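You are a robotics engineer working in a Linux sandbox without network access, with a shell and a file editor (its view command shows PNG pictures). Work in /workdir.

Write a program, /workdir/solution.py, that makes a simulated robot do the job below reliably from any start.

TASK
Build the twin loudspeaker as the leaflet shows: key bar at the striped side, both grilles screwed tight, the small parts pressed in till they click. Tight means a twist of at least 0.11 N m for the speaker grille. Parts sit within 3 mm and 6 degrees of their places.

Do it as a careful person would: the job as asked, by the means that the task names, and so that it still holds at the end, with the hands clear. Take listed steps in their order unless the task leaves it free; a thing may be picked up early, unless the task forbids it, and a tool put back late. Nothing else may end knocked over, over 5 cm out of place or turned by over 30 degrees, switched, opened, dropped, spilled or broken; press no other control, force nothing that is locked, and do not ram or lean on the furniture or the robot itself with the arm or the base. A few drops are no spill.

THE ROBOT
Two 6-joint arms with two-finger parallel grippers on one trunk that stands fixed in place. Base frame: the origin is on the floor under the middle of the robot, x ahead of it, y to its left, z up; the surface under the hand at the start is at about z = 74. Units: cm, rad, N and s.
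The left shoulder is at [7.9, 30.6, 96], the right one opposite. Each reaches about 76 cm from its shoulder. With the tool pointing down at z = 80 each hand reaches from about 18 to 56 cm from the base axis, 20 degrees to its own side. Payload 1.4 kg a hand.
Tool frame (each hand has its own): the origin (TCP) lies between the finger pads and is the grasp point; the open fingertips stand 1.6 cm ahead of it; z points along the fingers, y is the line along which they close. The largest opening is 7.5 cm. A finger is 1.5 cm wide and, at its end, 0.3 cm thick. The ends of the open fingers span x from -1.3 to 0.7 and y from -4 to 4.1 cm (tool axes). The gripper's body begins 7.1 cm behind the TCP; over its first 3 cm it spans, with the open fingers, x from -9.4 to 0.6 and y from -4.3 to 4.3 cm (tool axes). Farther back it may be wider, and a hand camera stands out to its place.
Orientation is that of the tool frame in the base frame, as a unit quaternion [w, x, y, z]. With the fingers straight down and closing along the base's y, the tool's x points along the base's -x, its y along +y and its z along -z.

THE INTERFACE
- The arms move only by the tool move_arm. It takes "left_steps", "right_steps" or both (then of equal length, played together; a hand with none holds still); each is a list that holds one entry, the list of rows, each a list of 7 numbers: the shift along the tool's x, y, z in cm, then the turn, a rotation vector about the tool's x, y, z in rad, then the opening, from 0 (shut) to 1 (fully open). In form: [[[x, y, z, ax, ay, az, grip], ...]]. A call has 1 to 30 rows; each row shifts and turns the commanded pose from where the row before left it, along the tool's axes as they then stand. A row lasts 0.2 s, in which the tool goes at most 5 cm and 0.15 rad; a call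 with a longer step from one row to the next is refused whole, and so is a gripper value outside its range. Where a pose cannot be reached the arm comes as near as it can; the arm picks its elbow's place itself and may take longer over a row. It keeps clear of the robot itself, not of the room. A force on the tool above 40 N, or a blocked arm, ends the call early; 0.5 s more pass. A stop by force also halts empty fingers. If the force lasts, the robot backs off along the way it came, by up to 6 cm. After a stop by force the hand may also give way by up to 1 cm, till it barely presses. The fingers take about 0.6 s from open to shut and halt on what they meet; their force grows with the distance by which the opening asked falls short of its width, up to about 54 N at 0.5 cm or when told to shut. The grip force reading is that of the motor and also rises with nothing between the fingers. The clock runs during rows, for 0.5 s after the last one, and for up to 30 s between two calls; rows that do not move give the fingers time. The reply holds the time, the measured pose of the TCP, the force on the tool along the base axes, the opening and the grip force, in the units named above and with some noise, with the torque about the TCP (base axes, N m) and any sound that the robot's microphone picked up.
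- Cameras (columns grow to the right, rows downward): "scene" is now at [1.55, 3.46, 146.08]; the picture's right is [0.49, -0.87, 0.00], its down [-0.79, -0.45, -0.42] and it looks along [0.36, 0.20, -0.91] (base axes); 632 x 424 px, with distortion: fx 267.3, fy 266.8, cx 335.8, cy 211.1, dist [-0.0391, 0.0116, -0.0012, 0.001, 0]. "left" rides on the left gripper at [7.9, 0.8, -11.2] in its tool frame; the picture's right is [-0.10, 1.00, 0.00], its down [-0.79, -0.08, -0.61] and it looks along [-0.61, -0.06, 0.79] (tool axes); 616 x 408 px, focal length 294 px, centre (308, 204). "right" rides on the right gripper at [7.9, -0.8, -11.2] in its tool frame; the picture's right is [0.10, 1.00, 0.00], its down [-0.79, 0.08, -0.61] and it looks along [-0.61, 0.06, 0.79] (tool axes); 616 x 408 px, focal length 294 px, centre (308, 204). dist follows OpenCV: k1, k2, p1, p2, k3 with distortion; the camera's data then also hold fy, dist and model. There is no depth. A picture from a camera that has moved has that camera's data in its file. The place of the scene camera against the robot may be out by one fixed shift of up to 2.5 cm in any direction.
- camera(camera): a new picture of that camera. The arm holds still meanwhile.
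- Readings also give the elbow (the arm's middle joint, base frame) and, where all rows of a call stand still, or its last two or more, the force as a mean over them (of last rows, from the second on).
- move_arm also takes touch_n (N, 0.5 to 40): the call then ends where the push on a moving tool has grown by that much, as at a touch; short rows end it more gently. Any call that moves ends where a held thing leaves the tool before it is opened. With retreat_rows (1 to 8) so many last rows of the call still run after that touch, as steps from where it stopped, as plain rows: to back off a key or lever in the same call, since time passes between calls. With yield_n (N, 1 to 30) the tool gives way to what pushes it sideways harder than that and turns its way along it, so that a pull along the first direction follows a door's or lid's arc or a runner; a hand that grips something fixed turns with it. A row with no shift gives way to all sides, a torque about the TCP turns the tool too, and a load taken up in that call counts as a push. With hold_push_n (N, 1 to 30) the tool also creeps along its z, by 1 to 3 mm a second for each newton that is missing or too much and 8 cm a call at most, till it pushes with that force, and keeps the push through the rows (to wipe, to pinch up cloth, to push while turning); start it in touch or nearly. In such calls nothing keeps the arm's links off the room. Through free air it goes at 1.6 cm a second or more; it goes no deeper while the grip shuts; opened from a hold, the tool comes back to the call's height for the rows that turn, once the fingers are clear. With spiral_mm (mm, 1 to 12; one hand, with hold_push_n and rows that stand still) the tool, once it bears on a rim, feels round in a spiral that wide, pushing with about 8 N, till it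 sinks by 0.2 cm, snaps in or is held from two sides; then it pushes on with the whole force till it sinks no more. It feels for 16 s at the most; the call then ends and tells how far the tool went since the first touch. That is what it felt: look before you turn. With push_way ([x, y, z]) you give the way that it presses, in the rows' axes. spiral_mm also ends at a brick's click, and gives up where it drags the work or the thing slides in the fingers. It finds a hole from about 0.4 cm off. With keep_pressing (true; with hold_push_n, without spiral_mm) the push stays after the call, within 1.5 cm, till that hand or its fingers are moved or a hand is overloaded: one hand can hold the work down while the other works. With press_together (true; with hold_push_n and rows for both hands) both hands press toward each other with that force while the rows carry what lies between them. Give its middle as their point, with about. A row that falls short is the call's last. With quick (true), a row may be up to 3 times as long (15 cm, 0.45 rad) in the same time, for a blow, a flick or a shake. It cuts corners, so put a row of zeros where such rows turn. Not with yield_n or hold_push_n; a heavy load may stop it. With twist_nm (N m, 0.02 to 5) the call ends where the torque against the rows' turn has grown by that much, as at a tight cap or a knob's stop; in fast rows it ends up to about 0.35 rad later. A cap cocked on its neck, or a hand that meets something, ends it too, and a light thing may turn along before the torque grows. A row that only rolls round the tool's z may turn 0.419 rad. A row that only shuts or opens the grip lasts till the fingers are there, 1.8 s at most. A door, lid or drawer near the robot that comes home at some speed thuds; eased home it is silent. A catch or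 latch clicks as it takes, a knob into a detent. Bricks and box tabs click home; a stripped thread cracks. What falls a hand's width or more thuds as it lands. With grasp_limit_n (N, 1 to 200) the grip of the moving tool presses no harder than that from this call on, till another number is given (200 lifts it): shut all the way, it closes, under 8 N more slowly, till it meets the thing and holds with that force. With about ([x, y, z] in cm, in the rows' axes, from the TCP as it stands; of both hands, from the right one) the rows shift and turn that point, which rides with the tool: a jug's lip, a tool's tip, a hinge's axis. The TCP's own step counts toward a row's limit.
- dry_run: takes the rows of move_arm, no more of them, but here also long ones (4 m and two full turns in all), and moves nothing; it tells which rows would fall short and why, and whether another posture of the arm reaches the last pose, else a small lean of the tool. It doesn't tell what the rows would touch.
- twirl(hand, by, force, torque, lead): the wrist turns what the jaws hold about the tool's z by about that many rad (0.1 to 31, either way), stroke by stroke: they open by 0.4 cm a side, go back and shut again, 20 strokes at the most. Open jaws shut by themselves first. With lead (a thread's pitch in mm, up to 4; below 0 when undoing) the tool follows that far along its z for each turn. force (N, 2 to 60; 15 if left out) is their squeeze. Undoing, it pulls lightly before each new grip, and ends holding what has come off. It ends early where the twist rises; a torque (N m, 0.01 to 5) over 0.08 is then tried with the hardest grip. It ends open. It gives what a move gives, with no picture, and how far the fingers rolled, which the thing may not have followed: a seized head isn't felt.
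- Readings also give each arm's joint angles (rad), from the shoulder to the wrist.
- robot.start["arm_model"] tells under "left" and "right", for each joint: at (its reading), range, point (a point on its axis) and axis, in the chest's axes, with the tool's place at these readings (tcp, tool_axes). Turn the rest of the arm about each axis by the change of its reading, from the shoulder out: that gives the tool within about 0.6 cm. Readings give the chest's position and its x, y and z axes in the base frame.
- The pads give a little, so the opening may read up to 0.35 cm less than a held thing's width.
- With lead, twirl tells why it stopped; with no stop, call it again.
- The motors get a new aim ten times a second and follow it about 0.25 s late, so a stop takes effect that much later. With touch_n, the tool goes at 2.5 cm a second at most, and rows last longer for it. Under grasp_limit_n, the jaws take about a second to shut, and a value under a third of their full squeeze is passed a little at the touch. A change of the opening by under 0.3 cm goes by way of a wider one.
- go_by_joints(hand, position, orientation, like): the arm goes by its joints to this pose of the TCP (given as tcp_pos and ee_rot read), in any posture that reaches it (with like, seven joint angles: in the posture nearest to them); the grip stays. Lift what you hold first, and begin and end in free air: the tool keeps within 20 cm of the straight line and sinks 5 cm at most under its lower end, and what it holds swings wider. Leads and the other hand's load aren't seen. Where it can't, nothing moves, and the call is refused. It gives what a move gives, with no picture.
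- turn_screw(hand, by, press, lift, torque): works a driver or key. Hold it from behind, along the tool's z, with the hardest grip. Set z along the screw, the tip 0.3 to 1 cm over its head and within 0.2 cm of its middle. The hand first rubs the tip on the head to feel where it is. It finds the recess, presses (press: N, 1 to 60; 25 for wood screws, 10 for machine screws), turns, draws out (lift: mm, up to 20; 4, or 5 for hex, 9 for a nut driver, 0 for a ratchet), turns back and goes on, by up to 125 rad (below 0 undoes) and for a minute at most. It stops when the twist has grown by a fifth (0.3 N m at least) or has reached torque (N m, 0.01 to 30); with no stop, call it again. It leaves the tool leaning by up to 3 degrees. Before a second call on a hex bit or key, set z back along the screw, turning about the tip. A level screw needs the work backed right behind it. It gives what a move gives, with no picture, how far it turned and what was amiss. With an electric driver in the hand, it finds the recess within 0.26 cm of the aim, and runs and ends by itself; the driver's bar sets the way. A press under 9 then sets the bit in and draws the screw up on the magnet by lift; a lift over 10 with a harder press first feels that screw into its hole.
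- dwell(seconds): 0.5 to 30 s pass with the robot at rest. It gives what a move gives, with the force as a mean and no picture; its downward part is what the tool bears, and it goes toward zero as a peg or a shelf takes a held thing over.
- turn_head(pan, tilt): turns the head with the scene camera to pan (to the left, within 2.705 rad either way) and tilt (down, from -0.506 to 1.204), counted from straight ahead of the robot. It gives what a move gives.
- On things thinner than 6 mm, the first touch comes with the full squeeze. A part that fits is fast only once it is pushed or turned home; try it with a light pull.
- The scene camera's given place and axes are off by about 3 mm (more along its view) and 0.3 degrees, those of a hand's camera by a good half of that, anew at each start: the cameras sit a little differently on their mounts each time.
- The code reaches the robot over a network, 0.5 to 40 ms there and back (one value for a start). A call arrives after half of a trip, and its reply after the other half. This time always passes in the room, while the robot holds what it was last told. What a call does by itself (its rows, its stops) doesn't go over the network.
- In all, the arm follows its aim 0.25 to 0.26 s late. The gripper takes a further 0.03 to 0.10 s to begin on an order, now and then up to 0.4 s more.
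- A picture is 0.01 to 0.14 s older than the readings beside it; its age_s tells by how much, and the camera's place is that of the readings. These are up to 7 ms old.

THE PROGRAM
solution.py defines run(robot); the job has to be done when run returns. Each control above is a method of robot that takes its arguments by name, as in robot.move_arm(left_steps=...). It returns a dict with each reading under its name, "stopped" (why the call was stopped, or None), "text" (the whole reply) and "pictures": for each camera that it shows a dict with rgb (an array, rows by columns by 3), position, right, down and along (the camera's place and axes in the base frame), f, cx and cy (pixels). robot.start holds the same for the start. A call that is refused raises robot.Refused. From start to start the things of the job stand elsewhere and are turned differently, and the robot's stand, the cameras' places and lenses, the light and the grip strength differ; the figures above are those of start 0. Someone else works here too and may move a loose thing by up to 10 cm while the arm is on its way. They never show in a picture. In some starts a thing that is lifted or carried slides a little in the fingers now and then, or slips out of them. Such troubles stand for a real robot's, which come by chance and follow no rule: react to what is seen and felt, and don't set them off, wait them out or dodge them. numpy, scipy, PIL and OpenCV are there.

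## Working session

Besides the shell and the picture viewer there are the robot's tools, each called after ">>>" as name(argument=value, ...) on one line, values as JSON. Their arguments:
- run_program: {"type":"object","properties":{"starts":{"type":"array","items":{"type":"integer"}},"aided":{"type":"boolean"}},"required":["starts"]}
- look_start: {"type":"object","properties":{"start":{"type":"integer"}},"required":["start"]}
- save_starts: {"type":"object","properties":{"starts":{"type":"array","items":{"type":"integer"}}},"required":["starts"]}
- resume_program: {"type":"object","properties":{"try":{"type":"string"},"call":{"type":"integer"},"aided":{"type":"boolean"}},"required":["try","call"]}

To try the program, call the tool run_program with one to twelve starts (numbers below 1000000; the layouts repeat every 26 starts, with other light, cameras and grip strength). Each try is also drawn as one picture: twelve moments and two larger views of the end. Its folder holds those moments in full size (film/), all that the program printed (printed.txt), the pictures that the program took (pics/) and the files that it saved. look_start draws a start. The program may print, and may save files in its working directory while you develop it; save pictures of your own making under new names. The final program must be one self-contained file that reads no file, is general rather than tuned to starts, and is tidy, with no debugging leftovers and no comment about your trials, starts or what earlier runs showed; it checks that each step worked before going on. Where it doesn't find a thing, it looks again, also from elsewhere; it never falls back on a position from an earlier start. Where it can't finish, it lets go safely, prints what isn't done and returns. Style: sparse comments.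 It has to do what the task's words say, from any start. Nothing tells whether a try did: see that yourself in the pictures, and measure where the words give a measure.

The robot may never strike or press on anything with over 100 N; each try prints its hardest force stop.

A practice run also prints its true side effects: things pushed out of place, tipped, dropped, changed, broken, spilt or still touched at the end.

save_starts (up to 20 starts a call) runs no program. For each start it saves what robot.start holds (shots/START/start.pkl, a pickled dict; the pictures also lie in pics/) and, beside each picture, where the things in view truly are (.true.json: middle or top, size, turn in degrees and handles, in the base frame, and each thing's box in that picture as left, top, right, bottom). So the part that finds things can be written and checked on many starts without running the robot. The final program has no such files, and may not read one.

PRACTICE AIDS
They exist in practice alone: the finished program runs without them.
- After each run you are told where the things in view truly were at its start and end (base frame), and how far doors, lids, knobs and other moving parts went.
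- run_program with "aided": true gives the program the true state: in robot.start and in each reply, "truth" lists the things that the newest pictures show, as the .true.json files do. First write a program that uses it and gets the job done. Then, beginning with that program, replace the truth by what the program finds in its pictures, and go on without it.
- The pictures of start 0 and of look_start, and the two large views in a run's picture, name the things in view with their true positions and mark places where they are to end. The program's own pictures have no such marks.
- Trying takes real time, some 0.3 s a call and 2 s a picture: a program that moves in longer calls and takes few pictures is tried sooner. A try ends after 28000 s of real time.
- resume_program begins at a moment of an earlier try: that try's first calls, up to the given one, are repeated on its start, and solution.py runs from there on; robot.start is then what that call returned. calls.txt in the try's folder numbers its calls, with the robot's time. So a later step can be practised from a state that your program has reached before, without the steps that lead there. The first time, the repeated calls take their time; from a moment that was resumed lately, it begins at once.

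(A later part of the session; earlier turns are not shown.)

```bash
cd /workdir; cat src/j_motion.py
```

```text
# ---------------------------------------------------------------- getting about

PARK = np.array([-1.5, -0.2, 1.6, 1.4, PI / 2, 0])
TRUNK = Shape().box(0, 0, 14.5, 37, 60, 96)


def stance(azimuth, pitch):
    """The tool's axes with the fingers leaning by pitch toward azimuth."""
    return rz(azimuth) @ ry(-pitch) @ DOWN


def bearing(arm, point):
    d = point - shoulder(arm.side)
    return np.arctan2(d[1], d[0]), norm(d[:2])


class Motion(Sight):
    def __init__(self, robot):
        super().__init__(robot)
        self.dice = np.random.default_rng(0)
        self.unparked = set(self.arms)

    def obstacles(self, *skip):
        return [(t.shape, t.pose.inv, t.centre, t.kind.radius, t.pose(t.kind.hull)[:, 2].max())
                for t in self.things if t not in skip and not isinstance(t.parent, Arm)]

    @staticmethod
    def clearance(P, room, obstacles, far=3.0, table=True):
        out = min(far, (P[:, 2] - room).min() - TABLE if table else far)
        if (P[:, 0] - room).min() < 14.5 + far:
            out = min(out, (TRUNK.distance(P) - room).min())
        low = P[:, 2] - room
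        for shape, inverse, centre, radius, top in obstacles:
            k = np.flatnonzero(low < top + out)
            k = k[norm(P[k] - centre) - room[k] < radius + out]
            if len(k):
                out = min(out, (shape.distance(inverse(P[k])) - room[k]).min())
        return out

    def carried_points(self, arm):
        return arm.points(max(arm.width, arm.grip * OPEN), None if arm.held is None else arm.held.local(arm.held.kind.skin))

    @staticmethod
    def raised(arm, q, height):
        pose = arm.model(q)[0]
        inward = unit((shoulder(arm.side) - pose.p) * [1, 1, 0])
        for back in (0, 0.3, 0.7, 1.2):
            higher = arm.joints(pose.shifted(height * (UP + back * inward)), 0.0)
            if higher is not None:
                return higher
        return q - [0, height / 50, 0, 0, 0, 0]

    def route(self, arm, goal):
        """Readings that lead straight up, across in free air, and straight down to goal."""
        pts, room = self.carried_points(arm)
        obstacles, want = self.obstacles(), 2.2 + 1.5 * arm.doubt()

        def free(qs):
            return self.clearance(np.concatenate([arm.model(q)[0](pts[::2]) for q in qs]), np.tile(room[::2], len(qs)),
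                                  obstacles, want + 1)

        def ladder(q, extra):
            steps = [q]
            while len(steps) < 10 and (free(steps[-1:]) < want + 0.3 or extra > 0):
                extra -= 1.5 * (free(steps[-1:]) >= want + 0.3)
                steps.append(self.raised(arm, q, 1.5 * len(steps)))
            return steps

        best = -np.inf, None
        for extra, fold in ((0, 0), (1.5, 0), (3, 0), (6, 0), (3, 0.5), (6, 0.5), (9, 0), (6, 1)):
            up, down = ladder(arm.q, extra), ladder(goal, extra)
            across = [up[-1], down[-1]]
            if fold:
                tucked = [q + fold * np.r_[0, PARK[1:4] - q[1:4], 0, 0] for q in across]
                across[1:1] = tucked
            gap = min(free(np.linspace(a, b, 2 + int(norm(b - a) / 0.06))) for a, b in zip(across, across[1:]))
            if gap > best[0]:
                best = gap, up[1:] + across[1:-1] + down[::-1]
            if gap > want:
                break
        return best[1]

    def travel(self, arm, goal, speed=0.8):
        q = arm.joints(goal, 0.0) if isinstance(goal, Pose) else goal
        if q is None:
            raise Trouble("out of reach")
        for other in self.arms:
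            if other is not arm and other in self.unparked and goal is not PARK:
                self.park(other)
        self.unparked.add(arm)
        for _ in range(2):
            if arm.lead(self.route(arm, q), speed=speed):
                return
            arm.resync(self.raised(arm, arm.q, 1.5))
        raise Trouble("the %s arm was stopped on its way" % arm.side)

    def park(self, arm):
        if arm in self.unparked:
            self.travel(arm, PARK)
            self.unparked.discard(arm)

    def viewpoint(self, arm, point, azimuth, pitch, distance, row=130):
        R, mount = stance(azimuth, pitch), arm.mount
        return Pose(point - distance * unit(R @ mount.R @ [0, (row - 204) / 294, 1]) - R @ mount.p, R)

    def can_look(self, arm, pose, obstacles):
        pts, room = self.carried_points(arm)
        need = 1.5 + 2 * arm.doubt()
        return arm.joints(pose, 0.08) is not None and self.clearance(pose(pts), room, obstacles, need + 1) > need

    def look_at(self, point, distance=24, avoid=(), thing=None, arms=None):
        """A hand camera's view of point, from another side than those in avoid."""
        obstacles, options = self.obstacles(), []
        for arm in arms or self.arms:
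            azimuth, reach = bearing(arm, point)
            for turn in (0, 0.4, -0.4, 0.9, -0.9, 1.5, -1.5):
                for pitch in (0.15, -0.15, 0.4, 0.65):
                    for far in (1, 1.25, 1.55):
                        pose = self.viewpoint(arm, point, azimuth + turn, pitch, distance * far)
                        eye = pose(arm.mount.p)
                        same = sum(np.exp(-(norm(unit(eye - point) - unit(e - point)) / 0.35) ** 2) for e in avoid)
                        cost = 0.2 * abs(turn) + abs(pitch - 0.15) + 2 * (far - 1) + 2 * same + reach / 40
                        options.append((cost + 0.5 * (arm not in self.unparked), arm, pose, eye))
        best = np.inf, None, None
        for cost, arm, pose, eye in sorted(options, key=lambda o: o[0]):
            if cost < best[0] and self.can_look(arm, pose, obstacles):
                rim = point + circle(0, 0, 0.8, 0, 6)
                hidden = np.any([t.shape.hides(t.pose.inv(rim), t.pose.inv(eye), 0.2) for t in self.things
                                 if t is not thing and 1 < norm(t.centre - point) < 30] + [np.zeros(6)], 0).mean()
                best = min(best, (cost + 3 * hidden, arm, pose), key=lambda o: o[0])
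        if best[1] is None:
            raise Trouble("no way to look at %.0f, %.0f" % tuple(point[:2]))
        self.travel(best[1], best[2])
        return best[1].view()

    def orient(self, view, thing):
        """Decide which way round a nearly symmetric thing stands."""
        others, pose = self.covers(view, thing.centre, thing.kind.radius, thing), thing.local
        fits = []
        for turn in (0, PI):
            thing.local = pose @ Pose(R=rz(turn))
            fits.append(thing.sight(view, others))
        better = int(fits[1].match > fits[0].match)
        thing.local = pose @ Pose(R=rz(better * PI))
        if fits[better].good and abs(fits[0].match - fits[1].match) > 0.05:
            thing.accept(view, fits[better])
            thing.sure = True

    def calibrate(self, arm, looks):
        """Learn the arm's errors by looking at the large things from many postures."""
        good = 0
        for _ in range(looks + 6):
            targets = [t for t in self.things if t.name in ("case", "baffle", "rack")]
            obstacles, best = self.obstacles(), (-np.inf, None)
            for _ in range(150):
                thing = targets[self.dice.integers(len(targets))]
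                first = arm.doubt() > 0.8
                point = thing.centre + [*self.dice.uniform(-3, 3, 2) * (not first), 1]
                turn, pitch = self.dice.uniform([-1.6, -0.25], [1.6, 0.7]) * (0.5 if first else 1)
                pose = self.viewpoint(arm, point, bearing(arm, point)[0] + turn, pitch, self.dice.uniform(20, 32) + 10 * first, 115)
                q = arm.joints(pose, 0.1)
                if q is not None and self.can_look(arm, pose, obstacles):
                    S = self.belief.spread(self.belief.rows((arm.at, arm.model(q)[1])) * np.c_[[1, 1, 1, 15, 15, 15]])
                    gain = (1 if first else np.trace(S)) * (0.4 if thing.name == "rack" else 1 if thing.sure else 2) \
                        / norm(pose(arm.mount.p) - point)
                    best = max(best, (gain * self.dice.uniform(0.7, 1), pose), key=lambda o: o[0])
            if best[1] is None:
                raise Trouble("the %s arm can't look at the case" % arm.side)
            self.travel(arm, best[1])
            good += self.see_large(arm.view())
            if good >= looks:
                return
        raise Trouble("the %s camera doesn't find the case" % arm.side)

    def share_seen(self, view, thing):
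        pose = thing.pose
        P = pose(thing.kind.skin)
        if view.cam.inv(P)[:, 2].min() < 2:
            return 0.0
        seen = view.clear(view.project(P), 2)
        for shape, at, grow in self.covers(view, thing.centre, thing.kind.radius, thing):
            seen &= ~shape.hides(at.inv(P), at.inv(view.cam.p), -0.03)
        return seen.mean()

    def see_large(self, view):
        """Observe the case, baffle and rack as far as they show. Tells whether one was found."""
        found = False
        shown = [(self.share_seen(view, t), t) for t in self.things if t.name in ("case", "baffle", "rack")]
        for share, thing in sorted(shown, key=lambda s: -s[0] / norm(s[1].centre - view.cam.p)):
            if share > 0.4 and norm(thing.centre - view.cam.p) < 55:
                if thing.kind.period > PI and not thing.sure:
                    self.orient(view, thing)
                    found |= thing.sure
                else:
                    found |= self.observe(view, thing).good or share > 0.7 and self.observe(view, thing, 0.55, 3).good
        return found

    def scan(self, view, within=36):
        """Bring the list up to date with all that a close view shows."""
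        self.see_large(view)
        known, doubtful = [], []
        for t in list(self.things):
            plain = t.name in SMALL and t.parent is None and norm(t.centre - view.cam.p) < within \
                and self.share_seen(view, t) > 0.85
            (doubtful if plain and not (t.sure and self.confirm(view, t)) else known).append(t)
        for guess in self.find_small(view, known, within + 4):
            centre = guess.pose(KINDS[guess.name].centre)
            sure = guess.seen > 0.8 and guess.match > 0.55 and guess.share > 0.3
            twins = [t for t in self.things if t.name in SMALL and t.parent is None and norm(t.centre - centre) < 1.3
                     or t in doubtful and t.name == guess.name and norm(t.centre - centre) < 3]
            if sure or guess.match > 0.4 and not any(t in known for t in twins):
                for t in twins:
                    self.forget(t)
                thing = self.note_down(view, guess.name, guess.pose, 0.15)
                thing.sure = sure and self.observe(view, thing).good
        for t in doubtful:
            if t in self.things:
                self.forget(t)

    def confirm(self, view, thing, least=0.5):
        """Observe a thing, if both its edges and its colours are there."""
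        fit = thing.sight(view, self.covers(view, thing.centre, thing.kind.radius, thing), least)
        if fit.good:
            centre = fit.pose(thing.kind.centre)
            half = int(1.4 * thing.kind.radius * view.f[0] / view.cam.inv(centre)[2]) + 3
            patch = Patch(view, self.colours(view), view.project(centre), half, view.blind)
            fit.good = patch.judge(thing.name, fit.pose).share > 0.15
        if fit.good:
            thing.accept(view, fit)
        return fit.good

    def survey(self, pan=0.0):
        for arm in self.arms:
            self.park(arm)
        self.robot.turn_head(pan=pan, tilt=1.0)
        view = self.head.view()
        if self.table is None:
            self.find_table(view)
        if not self.named("leaflet"):
            self.find_leaflet(view)
        self.find_large(view)
        for guess in self.find_small(view, list(self.things), 150, topple=False):
            if guess.match > 0.3:
                self.note_down(view, guess.name, guess.pose, 0.3)
        return view

    def inspect(self):
        """Have a close look at each thing that isn't known for sure."""
        eyes = []
        for _ in range(40):
            todo = [t for t in self.things if t.name in SMALL and not t.sure]
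            if not todo:
                return
            side = -1 if self.arms[1] in self.unparked else 1
            thing = max(todo, key=lambda t: side * t.centre[1])
            spot = thing.centre
            before = [eye for at, eye in eyes if norm(at - spot) < 2]
            if len(before) > 2:
                self.forget(thing)
                continue
            near = [t.centre for t in todo if norm(t.centre - spot) < 12 and not before]
            view = self.look_at(np.mean(near + [spot], 0), 20 if before else 26, before, thing)
            eyes.append((spot, view.cam.p))
            self.scan(view)
```

```bash
cd /workdir; cat src/k_plan.py src/l_handle.py src/m_job.py
```

```text
# ---------------------------------------------------------------- choosing grips and places

TURNS = (0, 0.3, -0.3, 0.6, -0.6, 0.9, -0.9, 1.2, -1.2, 1.5, -1.5, 1.85, -1.85)
PITCHES = (0.17, 0.0, 0.32, -0.2, 0.46, 0.58, 0.7, 0.8, 0.9, 0.97, -0.4, -0.55)


class Seat:
    """Where a part belongs on its host, how deep it goes in and how much play it has there."""

    def __init__(self, name, host, at, depth, play, click=False, yaw=0.0):
        self.name, self.host, self.local = name, host, flat(*at[:2], yaw, at[2])
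        self.depth, self.play, self.click, self.thing = depth, play, click, None
        self.short = 0.6 * depth if click else 0.6

    @property
    def pose(self):
        return self.host.pose @ self.local


class Grip:
    """A way to hold a thing: the tool's pose, the middle of the grip and the way it closes, in the thing's frame."""

    def __init__(self, arm, tool, point, width, cost):
        self.arm, self.tool, self.point, self.width, self.cost = arm, tool, np.array(point, float), width, cost
        self.strain, self.opening = cost, None


class Place:
    """Where a held thing is to go, how far short of it the fingers let it come, and how wide they may open there."""

    def __init__(self, pose, cost, short, opening):
        self.pose, self.cost, self.short, self.opening = pose, cost, short, opening


def heading(R):
    return np.arctan2(-R[0, 1], R[1, 1])


def pitch_of(R):
    return np.arctan2(-R[2, 0], -R[2, 2])


class Planner(Motion):
    @staticmethod
    def strain(arm, pose):
        """What it costs to work with the tool at this pose; infinite if it can't be done."""
        q = arm.joints(pose, 0.04)
        if q is None or arm.joints(pose.shifted(3 * UP), 0.01) is None:
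            return np.inf
        margin = np.minimum(q - Q_LO, Q_HI - q)
        pitch = pitch_of(pose.R)
        return 4 * np.maximum(0.2 - margin, 0).sum() + 2 * max(0.65 + BEND - q[2], 0) + 0.12 * abs(q[5]) \
            + 0.3 * abs(q[4] - PI / 2) + abs(pitch - 0.15) + 2 * max(pitch - 0.5, 0) + max(-pitch, 0)

    def hand_gap(self, arm, pose, width, obstacles, table=True):
        pts, room = arm.points(width)
        gap = self.clearance(pose(pts), room, obstacles, 1.5, False)
        return min(gap, (pose(pts)[:, 2] - room).min() - TABLE + 0.2) if table else gap

    def grips(self, thing):
        """All grips that an arm can reach, the best first. Whether they are free is left to vet."""
        pose, out = thing.pose, []
        for rank, (point, closing, width, reach) in enumerate(thing.kind.grips):
            spot = pose(point)
            for arm in self.arms:
                azimuth, far = bearing(arm, spot)
                if closing is None and abs(pose.R[2, 2]) > 0.97:
                    ways = [rz(azimuth + turn)[:, 1] for turn in TURNS]
                else:
                    y = unit(np.cross(UP, pose.R[:, 2])) if closing is None else pose.R @ rz(closing)[:, 0]
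                    ways = [y, -y] if abs(y[2]) < 0.75 else []
                for y in ways * int(far < 77):
                    z = unit(y * y[2] - UP)
                    for pitch in PITCHES:
                        R = np.c_[np.cross(y, z), y, z] @ ry(-pitch)
                        tool = Pose(spot - R @ [0.05 + 0.25 * np.sin(pitch), 0, reach], R)
                        tool.p[2] += max(TABLE + 0.14 - tool(finger_points(width))[:, 2].min(), 0)
                        cost = self.strain(arm, tool) + 0.1 * rank + thing.kind.mass * 1.5 * norm((spot - thing.centre)[:2])
                        if cost < np.inf:
                            out.append(Grip(arm, pose.inv @ tool, point, width, cost))
        return sorted(out, key=lambda g: g.cost)

    def vet(self, thing, grip, obstacles):
        """Find how wide the fingers may open on their way to a grip."""
        arm, tool = grip.arm, thing.pose @ grip.tool
        for rise in np.arange(0, 0.4, 0.05):
            if thing.shape.distance(grip.tool(finger_points(grip.width + 0.5)) + rise * thing.pose.R[2]).min() > 0.1:
                break
        else:
            return False
        tool = tool.shifted(rise * UP)
        for penalty, extra in ((0, 1.8), (0.2, 1.2), (0.7, 0.7), (1.5, 0.4)):
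            opening = min(grip.width + extra, OPEN)
            gap = min(self.hand_gap(arm, tool.shifted(h * UP), w, obstacles)
                      for h, w in ((0, opening), (0, grip.width), (1.5, opening), (3, opening)))
            if gap > 0.2 and thing.shape.distance(thing.pose.inv(tool(finger_points(opening)))).min() > 0.09:
                view = self.hiding(tool.shifted(2 * UP)(arm.mount.p), thing.centre, thing)
                grip.tool, grip.opening = thing.pose.inv @ tool, opening
                grip.cost += penalty + 2 * max(0.3 - gap, 0) + 3 * view + max(0.8 - opening + grip.width, 0)
                return True
        return False

    def hiding(self, eye, point, but=None):
        """The share of a spot that things hide from eye."""
        rim = point + circle(0, 0, 0.8, 0, 6)
        return np.any([t.shape.hides(t.pose.inv(rim), t.pose.inv(eye), 0.1) for t in self.things
                       if t is not but and norm(t.centre - point) < 18 + t.kind.radius] + [np.zeros(6)], 0).mean()

    def place(self, grip, pose, obstacles, short=0.0, limit=np.inf):
        """Whether the grip can bring its thing to within short above this pose."""
        arm, tool = grip.arm, pose @ grip.tool
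        if limit <= 0 or abs(pitch_of(tool.R) - 0.2) > 0.8 or abs(tool.R[2, 1]) > 0.75:
            return None
        cost = self.strain(arm, tool) + 2 * abs(tool.R[2, 1])
        rise = 0.0
        while rise <= short and cost + rise < limit:
            gap = self.hand_gap(arm, tool.shifted(rise * UP), grip.width, obstacles)
            for penalty, extra in ((0, 1.0), (0.4, 0.5)) * int(gap > 0.04):
                opening = min(grip.width + extra, OPEN)
                if all(self.hand_gap(arm, tool.shifted((rise + h) * UP), opening, obstacles) > (0.12 if h else 0.04) for h in (0, 0.5, 2)):
                    return Place(pose, cost + penalty + rise, rise, opening)
            rise += max(0.06, 0.05 - gap)
        return None

    def placing(self, grip, kind, pose, obstacles, short=0.1, limit=np.inf):
        """The best place among those that the thing's symmetry makes alike, or None."""
        y = grip.tool.R[:, 1]
        if kind.period:
            turns = np.arange(0, 6.28, kind.period)
        elif abs(pose.R[2, 2]) > 0.97:
            turns = (bearing(grip.arm, pose.p)[0] - heading(pose.R @ grip.tool.R) + np.array(TURNS)) * np.sign(pose.R[2, 2])
        else:
            turns = np.arctan2(pose.R[2, 1], pose.R[2, 0]) - np.arctan2(y[1], y[0]) + np.array([PI / 2, -PI / 2])
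        best = None
        for turn in turns:
            found = self.place(grip, pose @ Pose(R=rz(turn)), obstacles, short, limit)
            if found and found.cost < limit:
                best, limit = found, found.cost
        return best

    def offers(self, thing, obstacles):
        """The free grips, about the best first, without those that a round thing makes alike."""
        given = []
        for grip in self.grips(thing):
            key = grip.arm, round(pitch_of(thing.pose.R @ grip.tool.R), 2)
            if given.count(key) < 3 and self.vet(thing, grip, obstacles):
                if not thing.kind.period and abs(thing.pose.R[2, 2]) > 0.97:
                    given += [key] * (3 if grip.cost < grip.strain + 0.1 else 1)
                yield grip

    def choose(self, thing, pose, short=0.1, offers=None, obstacles=None):
        """The cheapest way to bring a thing to a pose in one move: cost, grip and place."""
        obstacles, best = obstacles or self.obstacles(thing), (np.inf, None, None)
        for grip in offers or self.offers(thing, obstacles):
            if grip.strain > best[0]:
                break
            cost = grip.cost + 0.2 * (grip.arm not in self.unparked)
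            place = self.placing(grip, thing.kind, pose, obstacles, short, best[0] - cost)
            if place:
                best = cost + place.cost, grip, place
        return best

    def room_at(self, points, but, keep_off=None):
        """How far each point of the table is from everything on it, and from the case if it stood at keep_off."""
        P = np.c_[points, np.full(len(points), TABLE + 0.3)]
        out = np.minimum(self.inland(P), P[:, 0] - 19)
        if keep_off is not None:
            out = np.minimum(out, norm(np.maximum(np.abs(keep_off.inv(P)[:, :2]) - [11.3, 5.8], 0)) - 0.7)
        for t in self.things:
            if t is not but and t.parent is None:
                lo, hi, Q = t.kind.hull.min(0)[:2], t.kind.hull.max(0)[:2], t.pose.inv(P)[:, :2]
                gap = norm(Q - np.clip(Q, lo, hi)) if t.name in LARGE else norm((P - t.centre)[:, :2]) - t.kind.radius
                out = np.minimum(out, gap - 1.0 * (t.name in ("case", "leaflet")))
        return out

    def spots(self, thing, toward, keep_off=None):
        """Free spots of the table within easy reach as cost, place and turn (None for any), the best first."""
        grid = np.stack(np.meshgrid(np.arange(22, 58, 2.0), np.arange(-56, 57, 2.0)), -1).reshape(-1, 2)
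        far = np.array([norm(grid - shoulder(arm.side)[:2]) for arm in toward]).min(0)
        grid, far = grid[(far < 56) & (far > 24)], far[(far < 56) & (far > 24)]
        cost = 0.12 * np.maximum(far - 43, 0) + 0.1 * np.maximum(30 - far, 0) + 0.02 * norm(grid - thing.centre[:2])
        if thing.name in SMALL:
            room = self.room_at(grid, thing, keep_off) - thing.kind.radius
            out = [(c + 0.25 * max(5.5 - r, 0), p, None) for c, p, r in zip(cost, grid, room) if r > 1.5]
        else:
            plan = np.array([(x, y, 0) for x in np.linspace(-11, 11, 11) for y in np.linspace(-5.5, 5.5, 6)])
            out = []
            for yaw in np.arange(12) * PI / 12:
                room = self.room_at((grid[:, None] + (plan @ rz(yaw).T)[:, :2]).reshape(-1, 2), thing, keep_off)
                out += [(c + 0.5 * max(3 - r, 0), p, yaw) for c, p, r in zip(cost, grid, room.reshape(len(grid), -1).min(1)) if r > 1.0]
        return sorted(out, key=lambda o: o[0])

    def staging(self, thing, seat=None, keep_off=None):
        """The cheapest way to put a thing down elsewhere, from where it goes well to its seat: cost, grip and place."""
        kind, here, obstacles = thing.kind, thing.local, self.obstacles(thing)
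        offers = list(self.offers(thing, obstacles))
        toward = [min(self.arms, key=lambda a: bearing(a, seat.pose.p)[1])] if seat else self.arms
        spots, options = [], []
        for cost, spot, yaw in self.spots(thing, toward, keep_off) + self.spots(thing, self.arms, keep_off):
            reached = any(bearing(arm, np.r_[spot, 0])[1] < 60 for arm in {g.arm for g in offers})
            if reached and len(spots) < 6 and all(norm(spot - p) > 9 or yaw != y for _, p, y in spots):
                spots.append((cost, spot, yaw))
        for cost, spot, yaw in spots * bool(offers):
            for R in kind.rests[:1] if here.tilt < 0.1 else kind.rests:
                level = abs(R[2, 2]) > 0.999
                for turn in np.arange(0, kind.period + 0.01 if level else 6.28, PI / 6) if yaw is None else (yaw, yaw + PI):
                    pose = kind.resting(*spot, rz(turn) @ R)
                    first, grip, place = self.choose(thing, pose, 0.1, offers, obstacles)
                    if grip and (norm(pose.p - here.p) > 5 or norm(place.pose.minus(here)[3:]) > 0.4):
                        options.append((first + cost, grip, place))
        best = np.inf, None, None
        for cost, grip, place in sorted(options, key=lambda o: o[0])[:40]:
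            if cost + 0.5 < best[0]:
                thing.local = place.pose
                onward = self.choose(thing, seat.pose, seat.short)[0] if seat else np.inf
                thing.local = here
                best = min(best, (cost + min(onward, 7 * bool(seat) + 2 * place.pose.tilt), grip, place), key=lambda o: o[0])
        return best

    def bench_spots(self, case):
        """Poses for the case in good reach of the arms, with what stands in their way, the best first."""
        out, pose = [], case.pose
        others = [t for t in self.things if t is not case and t.parent is None]
        skins = [t.pose(t.kind.skin if t.name in LARGE else t.kind.centre[None]) for t in others]
        marks = np.array([(*p, 0) for p in COLLARS + POSTS])
        corners = np.array([(x, y, 0) for x in (-11.3, 11.3) for y in (-5.8, 5.8)])
        bases = np.array([shoulder(side)[:2] for side in SIDES])
        P = np.concatenate(skins)
        starts = np.cumsum([0] + [len(s) for s in skins])[:-1]
        size = np.array([0 if t.name in LARGE else t.kind.radius for t in others])
        fixed = np.array([t.name in ("rack", "leaflet") for t in others])
        dear = np.array([9.0 if t.name == "baffle" else 4.0 if t.kind.size < 3.5 else 2.5 for t in others])
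        poses = [flat(x, y, pose.yaw + turn) for x in np.arange(24, 48, 2.0) for y in np.arange(-24, 25, 2.0)
                 for turn in np.radians(np.arange(-90, 91, 15))]
        for at in poses + [pose]:
            far = norm(at(marks)[:, None, :2] - bases)
            if far[:2].min(1).max() > 45.5 or far.min() < 24 or self.inland(at(corners)).min() < 0.5 or at(corners)[:, 0].min() < 19:
                continue
            gap = np.minimum.reduceat(norm(np.maximum(np.abs(at.inv(P)[:, :2]) - [11.3, 5.8], 0)), starts) - size
            blocked = (gap < 1.2) & (at is not pose)
            if not (blocked & fixed).any():
                cost = dear[blocked].sum() + 0.6 * (np.maximum(3.5 - gap, 0) * ~blocked * ~fixed).sum() \
                    + 0.2 * np.maximum(far.max(0) - 48, 0).sum() + 1.5 * (at is not pose) + 0.5 * abs(wrap(at.yaw - pose.yaw)) \
                    + 0.5 * max(far[:2].min(1).max() - 42, 0)
                out.append((cost, at, [t for t, b in zip(others, blocked) if b]))
        return sorted(out, key=lambda o: o[0])


# ---------------------------------------------------------------- picking, placing and pressing

class Lost(Exception):
    """A thing isn't where it was thought to be."""


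class Handler(Planner):
    def move_to(self, arm, pose, speed=0.5, **options):
        path = arm.line(pose)
        if path is None:
            raise Trouble("out of reach")
        return arm.lead(path, speed=speed, **options)

    def rise(self, arm, height=2.5):
        arm.lead([self.raised(arm, arm.q, h) for h in np.linspace(0, height, 4)[1:]], speed=0.4)

    def pick(self, thing, grip):
        arm = grip.arm
        arm.grip = grip.opening / OPEN
        self.travel(arm, (thing.pose @ grip.tool).shifted(3 * UP))
        view = arm.view()
        self.see_large(view)
        if not (self.confirm(view, thing) if thing.name in SMALL else self.observe(view, thing).good):
            raise Lost(thing)
        point = grip.tool.inv(grip.point)
        slack = (grip.opening - grip.width) / 2
        if slack < 0.55:
            high = (thing.pose @ grip.tool).shifted(1.2 * UP)
            self.move_to(arm, high)
            arm.settle(high, np.array([0.4 * slack, 0.4 * slack, 0.3]), point=point, turn=0.03)
        self.move_to(arm, (thing.pose @ grip.tool).shifted(0.35 * UP))
        within = 0.07 if thing.kind.size < 4 else 0.12
        for again in range(3):
            arm.settle(thing.pose @ grip.tool, np.full(3, within), point=point, turn=0.03)
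            if again < 2:
                self.observe(arm.view(), thing)
                if np.abs(arm.tool(point) - thing.pose(grip.point)).max() < 1.3 * within:
                    break
        print("  grip miss", grip.tool.inv.R @ thing.pose.R.T @ (arm.tool(point) - thing.pose(grip.point)) * 10)
        arm.set_grip(0, 6, grasp_limit_n=50 if thing.kind.mass > 0.1 else 25)
        print("  width", arm.width, "of", grip.width, arm.reply[arm.side + "_gripper_force"])
        if not -0.4 < arm.width - grip.width < 0.3 or arm.width < 0.1:
            arm.set_grip(grip.opening, 3)
            self.rise(arm)
            raise Lost(thing)
        self.take_hold(thing, grip)

    def take_hold(self, thing, grip):
        """The pads have centred the thing and squared it."""
        arm = grip.arm
        thing.attach(arm)
        arm.held, arm.load = thing, thing.kind.mass
        self.belief.loosen(thing.at, [0.04, 0.15, 0.03, 0.03, 0.015, 0.03 * bool(thing.kind.period)])
        local, way = thing.local, grip.tool.R[:, 1]
        rows = [np.r_[0, 1, 0, np.cross(local.R @ grip.point, [0, 1, 0])]]
        miss = [-local(grip.point)[1]]
        for axis in [UP] + [np.cross(UP, way)] * bool(thing.kind.period):
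            rows.append(np.r_[0, 0, 0, np.cross(local.R @ axis, [0, 1, 0])])
            miss.append(-(local.R @ axis)[1])
        self.belief.know(self.belief.rows((thing.at, np.array(rows))), np.array(miss), [0.02, 0.015, 0.01][:len(rows)])

    def let_go(self, arm, opening, host=None):
        thing = arm.held
        arm.set_grip(opening, 3)
        thing.attach(host)
        arm.held, arm.load = None, 0.0

    def check_hold(self, arm, grip):
        if arm.width < min(grip.width - 0.45, 0.75 * grip.width) or arm.width < 0.1:
            thing, arm.held, arm.load = arm.held, None, 0.0
            thing.attach(None)
            raise Lost(thing)

    def look_held(self, arm, host=None):
        """One view of the held thing and of where it goes."""
        view = arm.view()
        if host is not None:
            fit = self.observe(view, host)
            print("   host", fit, "%.0f" % getattr(fit, "surprise", -1), end="")
        else:
            self.see_large(view)
        fit = self.observe(view, arm.held, 0.4)
        print("   held", fit, "%.0f" % fit.surprise, arm.held.local.p, np.degrees(rotv(arm.held.pose.R)))
        return view

    def carry(self, grip, goal, height, host=None):
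        """Bring the held thing to a height over its goal, and look."""
        arm, thing = grip.arm, grip.arm.held
        self.rise(arm, 1.5)
        self.belief.loosen(thing.at, [0.03, 0.005, 0.03, 0.005, 0.03, 0.005])
        self.check_hold(arm, grip)
        obstacles = self.obstacles()
        pts, room = self.carried_points(arm)
        tool = goal @ thing.local.inv
        while height < 8 and self.clearance(tool.shifted(height * UP)(pts), room, obstacles) < 0.9:
            height += 0.5
        self.travel(arm, arm.model(self.raised(arm, arm.joints(tool, 0.0), height))[0])
        self.check_hold(arm, grip)
        self.look_held(arm, host)

    def set_down(self, grip, place):
        arm, thing = grip.arm, grip.arm.held
        self.carry(grip, place.pose, 2.0)
        tool = place.pose @ thing.local.inv
        foot = thing.local(thing.kind.centre * [1, 1, 0])
        self.move_to(arm, tool.shifted(0.5 * UP))
        arm.settle(tool.shifted(0.3 * UP), np.array([0.4, 0.4, 0.1]), point=foot, turn=0.015)
        self.move_to(arm, arm.tool.shifted((tool(foot)[2] - arm.tool(foot)[2] - 0.22) * UP), 0.1)
        print('  set down', (arm.tool(foot) - tool(foot)) * 10, np.degrees(rotv(thing.pose.R @ place.pose.R.T)))
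        self.let_go(arm, place.opening)
        pose = thing.pose
        thing.put(thing.kind.resting(*thing.centre[:2], rz(wrap(heading(pose.R @ grip.tool.R) - heading(place.pose.R @ grip.tool.R))) @ place.pose.R), 0.3)
        self.rise(arm)
        view = arm.view()
        if not (self.confirm(view, thing) if thing.name in SMALL else self.observe(view, thing).good):
            raise Lost(thing)

    def insert(self, grip, place, seat):
        arm, thing, host = grip.arm, grip.arm.held, seat.host
        local = host.pose.inv @ place.pose

        def goal(height):
            return (host.pose @ local @ thing.local.inv).shifted(height * UP)

        self.carry(grip, place.pose, seat.depth + 1.5, host)
        fine = np.array([0.6 * seat.play, 0.6 * seat.play, 0.12]).clip(0.03, 0.12)
        turn = np.clip(seat.play / thing.kind.radius, 0.005, 0.02)
        self.move_to(arm, goal(seat.depth + 0.6))
        for again in range(4):
            arm.settle(goal(seat.depth + 0.3), fine, point=thing.local.p, turn=turn)
            if again < 3:
                self.look_held(arm, host)
                miss = thing.pose.minus(host.pose @ local)
                print("  miss", miss[:3] * 10, np.degrees(miss[3:]), self.robot.n)
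                if norm(miss[:2]) < 1.5 * fine[0] and norm(miss[3:]) < 1.5 * turn:
                    break
        self.move_to(arm, goal(max(seat.depth - 0.5, place.short)), 0.1)
        self.report(thing, host.pose @ local, "lowered")
        if seat.play < 0.08:
            arm.push(10, spiral_mm=3)
            self.report(thing, host.pose @ local, "pushed")
        else:
            self.move_to(arm, goal(place.short - 0.15), 0.15)
            self.report(thing, host.pose @ local, "down")
        self.look_held(arm, host)
        self.report(thing, host.pose @ local, "seen")
        self.let_go(arm, place.opening, host)
        thing.local = local
        self.belief.reset(thing.at, [0.15, 0.15, 0.3, 0.04, 0.04, 0.04 * bool(thing.kind.period) + 0.001])
        if thing.name == "baffle":
            thing.shape = SEATED_BAFFLE
        self.rise(arm)
        view = arm.view()
        host.stir(0.1, 0.01)
        print("   after", self.observe(view, host), self.observe(view, thing))
        self.report(thing, host.pose @ local, "left")
        thing.fitted, seat.thing = True, thing

    def report(self, thing, pose, tag):
        miss = thing.pose.minus(pose)
        print("  ", tag, miss[:3] * 10, np.degrees(miss[3:]), self.robot.n)


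# ---------------------------------------------------------------- the job

FLOOR = 0.57


class Job(Handler):
    def seats(self):
        """The leaflet's steps, one after the other."""
        case, baffle = self.named("case")[0], self.named("baffle")[0]
        board = self.named("amplifier")[0]
        out = [Seat("pad", case, (x, 3.8, FLOOR), 0.9, 0.2) for x in (-5, 5)]
        out += [Seat("battery", case, (-4.8, -1.4, FLOOR), 0.9, 0.18), Seat("amplifier", case, (4.8, -1.4, 0.85), 0.6, 0.06),
                Seat("radio", board, (*SOCKET, 0.17), 0.66, 0.03, True), Seat("baffle", case, (0, 0, DECK), 0.6, 0.11)]
        out += [Seat("rivet", baffle, (*p, 0.5 - 1.46), 1.46, 0.05, True) for p in POSTS]
        out += [Seat("driver", baffle, (*c, 0.5 - 2.31), 0.9, 0.11) for c in COLLARS]
        out += [Seat("grille", baffle, (*c, 0.5), 0.42, 0.08) for c in COLLARS]
        out += [Seat("tube", baffle, (0, -0.5, 0.5 - 2.8), 2.8, 0.05, True), Seat("tweeter", baffle, (0, 3.3, 0.5 - 1.11), 1.11, 0.05, True)]
        return out + [Seat(name, baffle, (KEYS[name], -3.8, 1.4 - 0.85), 0.85, 0.05, True) for name in ("knob", "yellow", "white", "red")]

    def shift(self, thing, grip, place):
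        if grip is None:
            raise Trouble("no way to move the %s" % thing)
        print("shift", thing, grip.arm.side, "pitch %.0f" % np.degrees(pitch_of(thing.pose.R @ grip.tool.R)), place.pose.p, "tilt %.0f" % np.degrees(place.pose.tilt))
        self.pick(thing, grip)
        self.set_down(grip, place)

    def bring_case(self):
        case = self.named("case")[0]
        for cost, pose, blocking in self.bench_spots(case)[:40]:
            if norm(pose.p - case.pose.p) < 0.01:
                return
            if self.choose(case, pose, obstacles=self.obstacles(case, *blocking))[1]:
                print("case to", pose.p, np.degrees(pose.yaw), blocking, "cost %.1f" % cost)
                for thing in blocking:
                    self.shift(thing, *self.staging(thing, None, pose)[1:])
                return self.shift(case, *self.choose(case, pose)[1:])
        raise Trouble("no place for the case")

    def fit(self, seat):
        for moves in range(4):
            loose = [t for t in self.named(seat.name) if not t.fitted]
            cost, grip, place, thing = min([(*self.choose(t, seat.pose, seat.short), t) for t in loose], key=lambda p: p[0])
            if cost > 5 + moves:
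                detour = min([(*self.staging(t, seat), t) for t in loose], key=lambda p: p[0])
                if detour[0] + 1.5 < cost or grip is None:
                    self.shift(detour[3], *detour[1:3])
                    continue
            print("fit", thing, grip.arm.side, "pitch %.0f" % np.degrees(pitch_of(thing.pose.R @ grip.tool.R)), "cost %.1f short %.1f" % (cost, place.short))
            self.pick(thing, grip)
            return self.insert(grip, place, seat)
        raise Trouble("no way to fit the " + seat.name)
```

```bash
cd /workdir; cat dev/dbg.py dev/t2.py dev/t3.py lib.py ov.py zo.py; ls runs; du -sh runs; df -h /workdir | tail -1
```

```text
import pickle,time,traceback,os
np.set_printoptions(precision=2,suppress=True,linewidth=190)
NAME={'push rivet':'rivet','speaker grille':'grille','speaker driver':'driver','bass tube':'tube','radio module':'radio','amplifier board':'amplifier','tweeter':'tweeter','red button':'red','yellow button':'yellow','white button':'white','damping pad':'pad','battery pack':'battery','speaker case':'case','baffle plate':'baffle','volume knob':'knob'}
class Spy:
    def __init__(s,robot,n=0): s.r=robot;s.n=n;s.start=robot.start;s.Refused=robot.Refused;s.log=[];s.truth=robot.start.get('truth',[]);s.W=None
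    def __getattr__(s,k):
        f=getattr(s.r,k)
        def g(**kw):
            s.n+=1;r=f(**kw)
            if 'truth' in r: s.truth=r['truth']
            if k!='camera':
                lines=[l for l in r['text'].split('\n') if l.strip() and not l.startswith(('clock','left_','right_','chest','head pan','truth')) and 'joints allow' not in l and 'stops so far' not in l]
                if lines: print('  #%d'%s.n,k,' | '.join(lines)[:400])
                s.log.append((s.n,k,{a:b for a,b in kw.items() if 'steps' not in a},{a:b for a,b in r.items() if a not in('pictures','text','truth')}))
            return r
        return g
    def __getstate__(s): return {'n':s.n}
    def __setstate__(s,d): s.__dict__.update(d)
VIEWS=[];AIMS=[]
_view=Arm.view
def _v(self,pic=None):
    flush();v=_view(self,pic);VIEWS.append((self.robot.n,v,self.belief));return v
Arm.view=_v
_play=Arm.play
def _p(self,path,*a,**k):
    flush();ok=_play(self,path,*a,**k);AIMS.append((self.robot.n,self.side,ok,self.aim.copy(),self.q.copy(),self.bias.copy(),self.force.copy(),np.array(self.reply[self.side+'_ft_torque'])));return ok
Arm.play=_p
def flush():
    while VIEWS:
        n,v,B=VIEWS.pop();k=1.5
        pickle.dump(dict(cam=(v.cam.p,v.cam.R),blind=np.packbits(v.blind),rgb=cv2.imencode('.png',v.rgb)[1],f=v.f,c=v.c,dist=v.dist,side=getattr(v.owner,'side','head'),
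            things=[(t.name,t.pose.p,t.pose.R,t.sure,t.fitted,isinstance(t.parent,Arm)) for t in B.things]),open('v%04d.pkl'%n,'wb'))
        im=cv2.resize((255*(v.rgb/255.)**.75).astype(np.uint8),None,fx=k,fy=k,interpolation=cv2.INTER_CUBIC)
        for t in B.things:
            if t.name=='leaflet' or norm(t.centre-v.cam.p)>42: continue
            for u in v.outline(t.shape,t.pose,[(o.shape,o.pose,-.012) for o in B.things if o is not t and o.name in('case','baffle') and norm(o.centre-t.centre)<25])[1][::2]:
                cv2.circle(im,tuple(np.rint(((u+.5)*k-.5)*8).astype(int)),5,(255,0,255) if t.sure else (255,140,0),-1,cv2.LINE_AA,3)
        im=im[:450][::-1,::-1].copy();cv2.putText(im,str(n),(5,20),0,.7,(255,255,0),2)
        cv2.imwrite('o%04d.jpg'%n,im[...,::-1],[1,88])
def compare(W,truth,names=None):
    out=[]
    for t in truth:
        n=NAME.get(t['name'],t['name']);c=[u for u in W.things if u.name==n]
        if names and n not in names: continue
        if not c: out.append(n+' none');continue
        def mid(u): H=u.kind.hull;return u.pose((H.min(0)+H.max(0))/2)
        u=min(c,key=lambda u:norm(mid(u)-t['centre']));per=u.kind.period
        out.append('%s %s%s'%(n[:4],np.round((mid(u)-t['centre'])*10).astype(int),' %.0f'%np.degrees(wrap(u.pose.yaw-np.radians(t['yaw']),per)) if per else ''))
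    return '; '.join(out)
import io
class Pk(pickle.Pickler):
    def persistent_id(s,o):
        if isinstance(o,Spy): return ('robot',)
        if isinstance(o,Kind): return ('kind',[k for k in KINDS if KINDS[k] is o][0])
        if isinstance(o,Shape): return ('seated',) if o is SEATED_BAFFLE else ('shape',[k for k in KINDS if KINDS[k].shape is o][0])
        if isinstance(o,type) and o.__name__ in globals() and globals()[o.__name__] is o and o.__module__ not in('scipy.spatial.transform._rotation',): return ('class',o.__name__)
        if isinstance(o,dict) and 'pictures' in o: return ('reply',{k:v for k,v in o.items() if k not in('pictures','truth')})
def load(path,robot):
    class Up(pickle.Unpickler):
        def persistent_load(s,p):
            return robot if p[0]=='robot' else KINDS[p[1]] if p[0]=='kind' else SEATED_BAFFLE if p[0]=='seated' else KINDS[p[1]].shape if p[0]=='shape' else globals()[p[1]] if p[0]=='class' else p[1]
    robot.n=int(path.split('_')[-1][:-4]);return Up(open(path,'rb')).load()
def save(W,tag):
    flush();r=W.robot
    Pk(open('state_%d.pkl'%r.n,'wb')).dump(W);print('== state',tag,'after call',r.n,'real %.0f s, cpu %.0f'%(time.time()-T0,time.process_time()))
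T0=time.time()
Sight.find_small.__defaults__=(False,)
def run(robot):
    robot=Spy(robot);W=Job(robot)
    try:
        for a in W.arms: a.find_fingers(a.view(robot.start['pictures'][a.side]))
        W.survey()
        for a in W.arms[::-1]: W.calibrate(a,6)
        W.inspect();print(W.things)
        print({k:len(W.named(k))-K.count for k,K in KINDS.items() if len(W.named(k))!=K.count});save(W,'inspected')
        W.bring_case();W.plan=W.seats();save(W,'case')
        for seat in W.plan[:8]:
            W.fit(seat);save(W,seat.name)
    except Exception: traceback.print_exc()
    flush()
Sight.find_small.__defaults__=(False,)
def fit2(W,seat):
    for _ in range(3):
        try: return W.fit(seat)
        except Lost as e:
            t=e.args[0];print('LOST',t);spot=t.centre;t.sure=False
            W.scan(W.look_at(spot,28,[],t));W.inspect();print(W.named(seat.name))
def run(robot):
    robot=Spy(robot);W=load('/workdir/runs/018_start2/state_174.pkl',robot)
    try:
        for seat in W.seats()[3:12]:
            fit2(W,seat);save(W,seat.name)
    except Exception: traceback.print_exc()
    flush()
import glob,pickle,time,sys
for _f in sorted(glob.glob('/workdir/src/*.py')): exec(compile(open(_f).read(),_f,'exec'))
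from mont import mont
from grid import grid
np.set_printoptions(precision=2,suppress=True,linewidth=170)
def draw(view,items,k=2,box=None,gam=.7,flip=True):
    im=cv2.resize((255*(view.rgb/255.)**gam).astype(np.uint8),None,fx=k,fy=k,interpolation=cv2.INTER_CUBIC)
    for it in items:
        P,uv,n,w,cue=view.outline(*it)
        for u in uv: cv2.circle(im,tuple(np.rint(((u+.5)*k-.5)*8).astype(int)),6,(255,60,0),-1,cv2.LINE_AA,3)
    if box is not None:
        x0,y0,x1,y1=[int(max(0,b)*k) for b in box];im=im[y0:y1,x0:x1]
    return im[::-1,::-1].copy() if flip else im
def rectify(view,pose,z,hx,hy,k=60,gam=.7,st=1):
    xs=np.arange(-hx,hx,1/k);ys=np.arange(hy,-hy,-1/k)
    X,Y=np.meshgrid(xs,ys);uv=view.project(pose(np.stack([X,Y,np.full_like(X,z)],-1)))
    im=cv2.remap((255*(view.rgb/255.)**gam).astype(np.uint8),uv.astype(np.float32),None,cv2.INTER_CUBIC)
    for x in np.arange(-int(hx),hx,st):
        for y in np.arange(-int(hy),hy,st):
            cv2.circle(im,(int(round((x+hx)*k)),int(round((hy-y)*k))),2 if x*y==0 else 1,(255,0,0),-1)
    return im
def bundle(make,th,views,poses,free,reaches=(4,3,2,2,1.5,1.5),psig=(1,1,1,.1,.1,.1),tsig=.2,others=None):
    th=dict(th);th0=dict(th);poses=list(poses);p0=list(poses);m=len(free)
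    for reach in reaches:
        S=make(**th);D=[make(**{**th,k:th[k]+1e-5}) for k in free]
        N=m+6*len(views);H=np.zeros((N,N));b=np.zeros(N);rs=[]
        for i,(v,pose) in enumerate(zip(views,poses)):
            eye=pose.inv(v.cam.p);PA=S.edges(eye)[0]
            P,uv,n,w,cue=v.outline(S,pose,others[i] if others else ())
            from scipy.spatial import cKDTree
            idx=cKDTree(PA).query(P)[1]
            d,g=v.snap(uv,n,cue,reach);X=pose(P)
            dn=np.stack([((v.project(X+e*.01)-uv)*n).sum(1)*100 for e in np.eye(3)],1)
            J=np.zeros((len(P),N));J[:,m+6*i:m+6*i+6]=np.c_[dn,np.cross(X-pose.p,dn)]
            for j,Sd in enumerate(D):
                Pd=Sd.edges(eye)[0]
                if len(Pd)==len(PA): J[:,j]=((((Pd-PA)[idx]*1e5)@pose.R.T)*dn).sum(1)
            k=w*g*g/(g*g+25)/(1+(d/max(.5*reach,.6))**2)**2/.25
            H+=J.T@(J*k[:,None]);b+=J.T@(k*d);rs.append((w*g*g/(g*g+4)*np.exp(-(d/.9)**2)).sum()/w.sum())
            I=prior_info(psig);H[m+6*i:m+6*i+6,m+6*i:m+6*i+6]+=I;b[m+6*i:m+6*i+6]+=I@p0[i].minus(pose)
        for j,k in enumerate(free): H[j,j]+=1/tsig**2;b[j]+=(th0[k]-th[k])/tsig**2
        x=np.linalg.solve(H,b)
        for j,k in enumerate(free): th[k]+=x[j]
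        poses=[p.nudged(x[m+6*i:m+6*i+6]) for i,p in enumerate(poses)]
    sd=np.sqrt(np.diag(np.linalg.inv(H)))
    print('match',np.array(rs));print(', '.join(f'{k}={th[k]:.3f}({sd[j]:.3f})' for j,k in enumerate(free)))
    return th,poses
def hview(r,side,w=7.5):
    v=View(r['pictures'][side]);v.blind=gripper_mask(v,cam_mount(side),w);return v
import sys,glob,cv2,numpy as np
from mont import mont
d=glob.glob('runs/'+sys.argv[1])[0]
fs=[]
for a in sys.argv[2:]:
    if '-' in a:
        lo,hi=map(int,a.split('-'));fs+=[f for f in sorted(glob.glob(d+'/o*.jpg')) if lo<=int(f[-8:-4])<=hi]
    else: fs.append(d+'/o%04d.jpg'%int(a))
ims=[cv2.imread(f)[...,::-1] for f in fs]
n=len(ims);cols=1 if n==1 else 2 if n<=6 else 3
mont(ims,cols,'v/a.png',1 if n<=6 else 0.7)
print(n)
# zoomed crops around the fingertips: zo.py run n n ...
import sys,glob,cv2,numpy as np,pickle
from mont import mont
d=glob.glob('runs/'+sys.argv[1])[0];ns=[]
for a in sys.argv[2:]:
    if '-' in a:
        lo,hi=map(int,a.split('-'));ns+=[n for n in sorted(int(f[-8:-4]) for f in glob.glob(d+'/o*.jpg')) if lo<=n<=hi]
    else: ns.append(int(a))
ims=[]
for n in ns:
    raw=cv2.imdecode(pickle.load(open(d+'/v%04d.pkl'%n,'rb'))['rgb'],1)[:300][::-1,::-1]
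    raw=(255*(raw/255.)**.75).astype(np.uint8);o=cv2.imread(d+'/o%04d.jpg'%n)[...,::-1]
    a=cv2.resize(raw[70:200,243:373],None,fx=2.4,fy=2.4,interpolation=cv2.INTER_CUBIC);b=cv2.resize(o[105:300,364:559],None,fx=1.6,fy=1.6,interpolation=cv2.INTER_CUBIC)
    im=np.vstack([a,b]);cv2.putText(im,str(n),(5,20),0,.7,(255,255,0),2);ims.append(im)
mont(ims,6 if len(ims)>6 else len(ims),'v/a.png')
002_start1
004_start16
005_start0
006_start0
007_start19
008_start20
008_start25
009_start0
010_start0
011_start0
012_start1
013_start2
013_start8
014_start0
014_start1
014_start10
014_start11
014_start2
014_start3
014_start4
014_start5
014_start6
014_start7
014_start8
014_start9
015_start2
015_start4
016_start1
016_start2
016_start3
016_start8
017_start2
018_start2
019_start2
991M	runs
/dev/vda        252G  2.5G   79G   4% /
```

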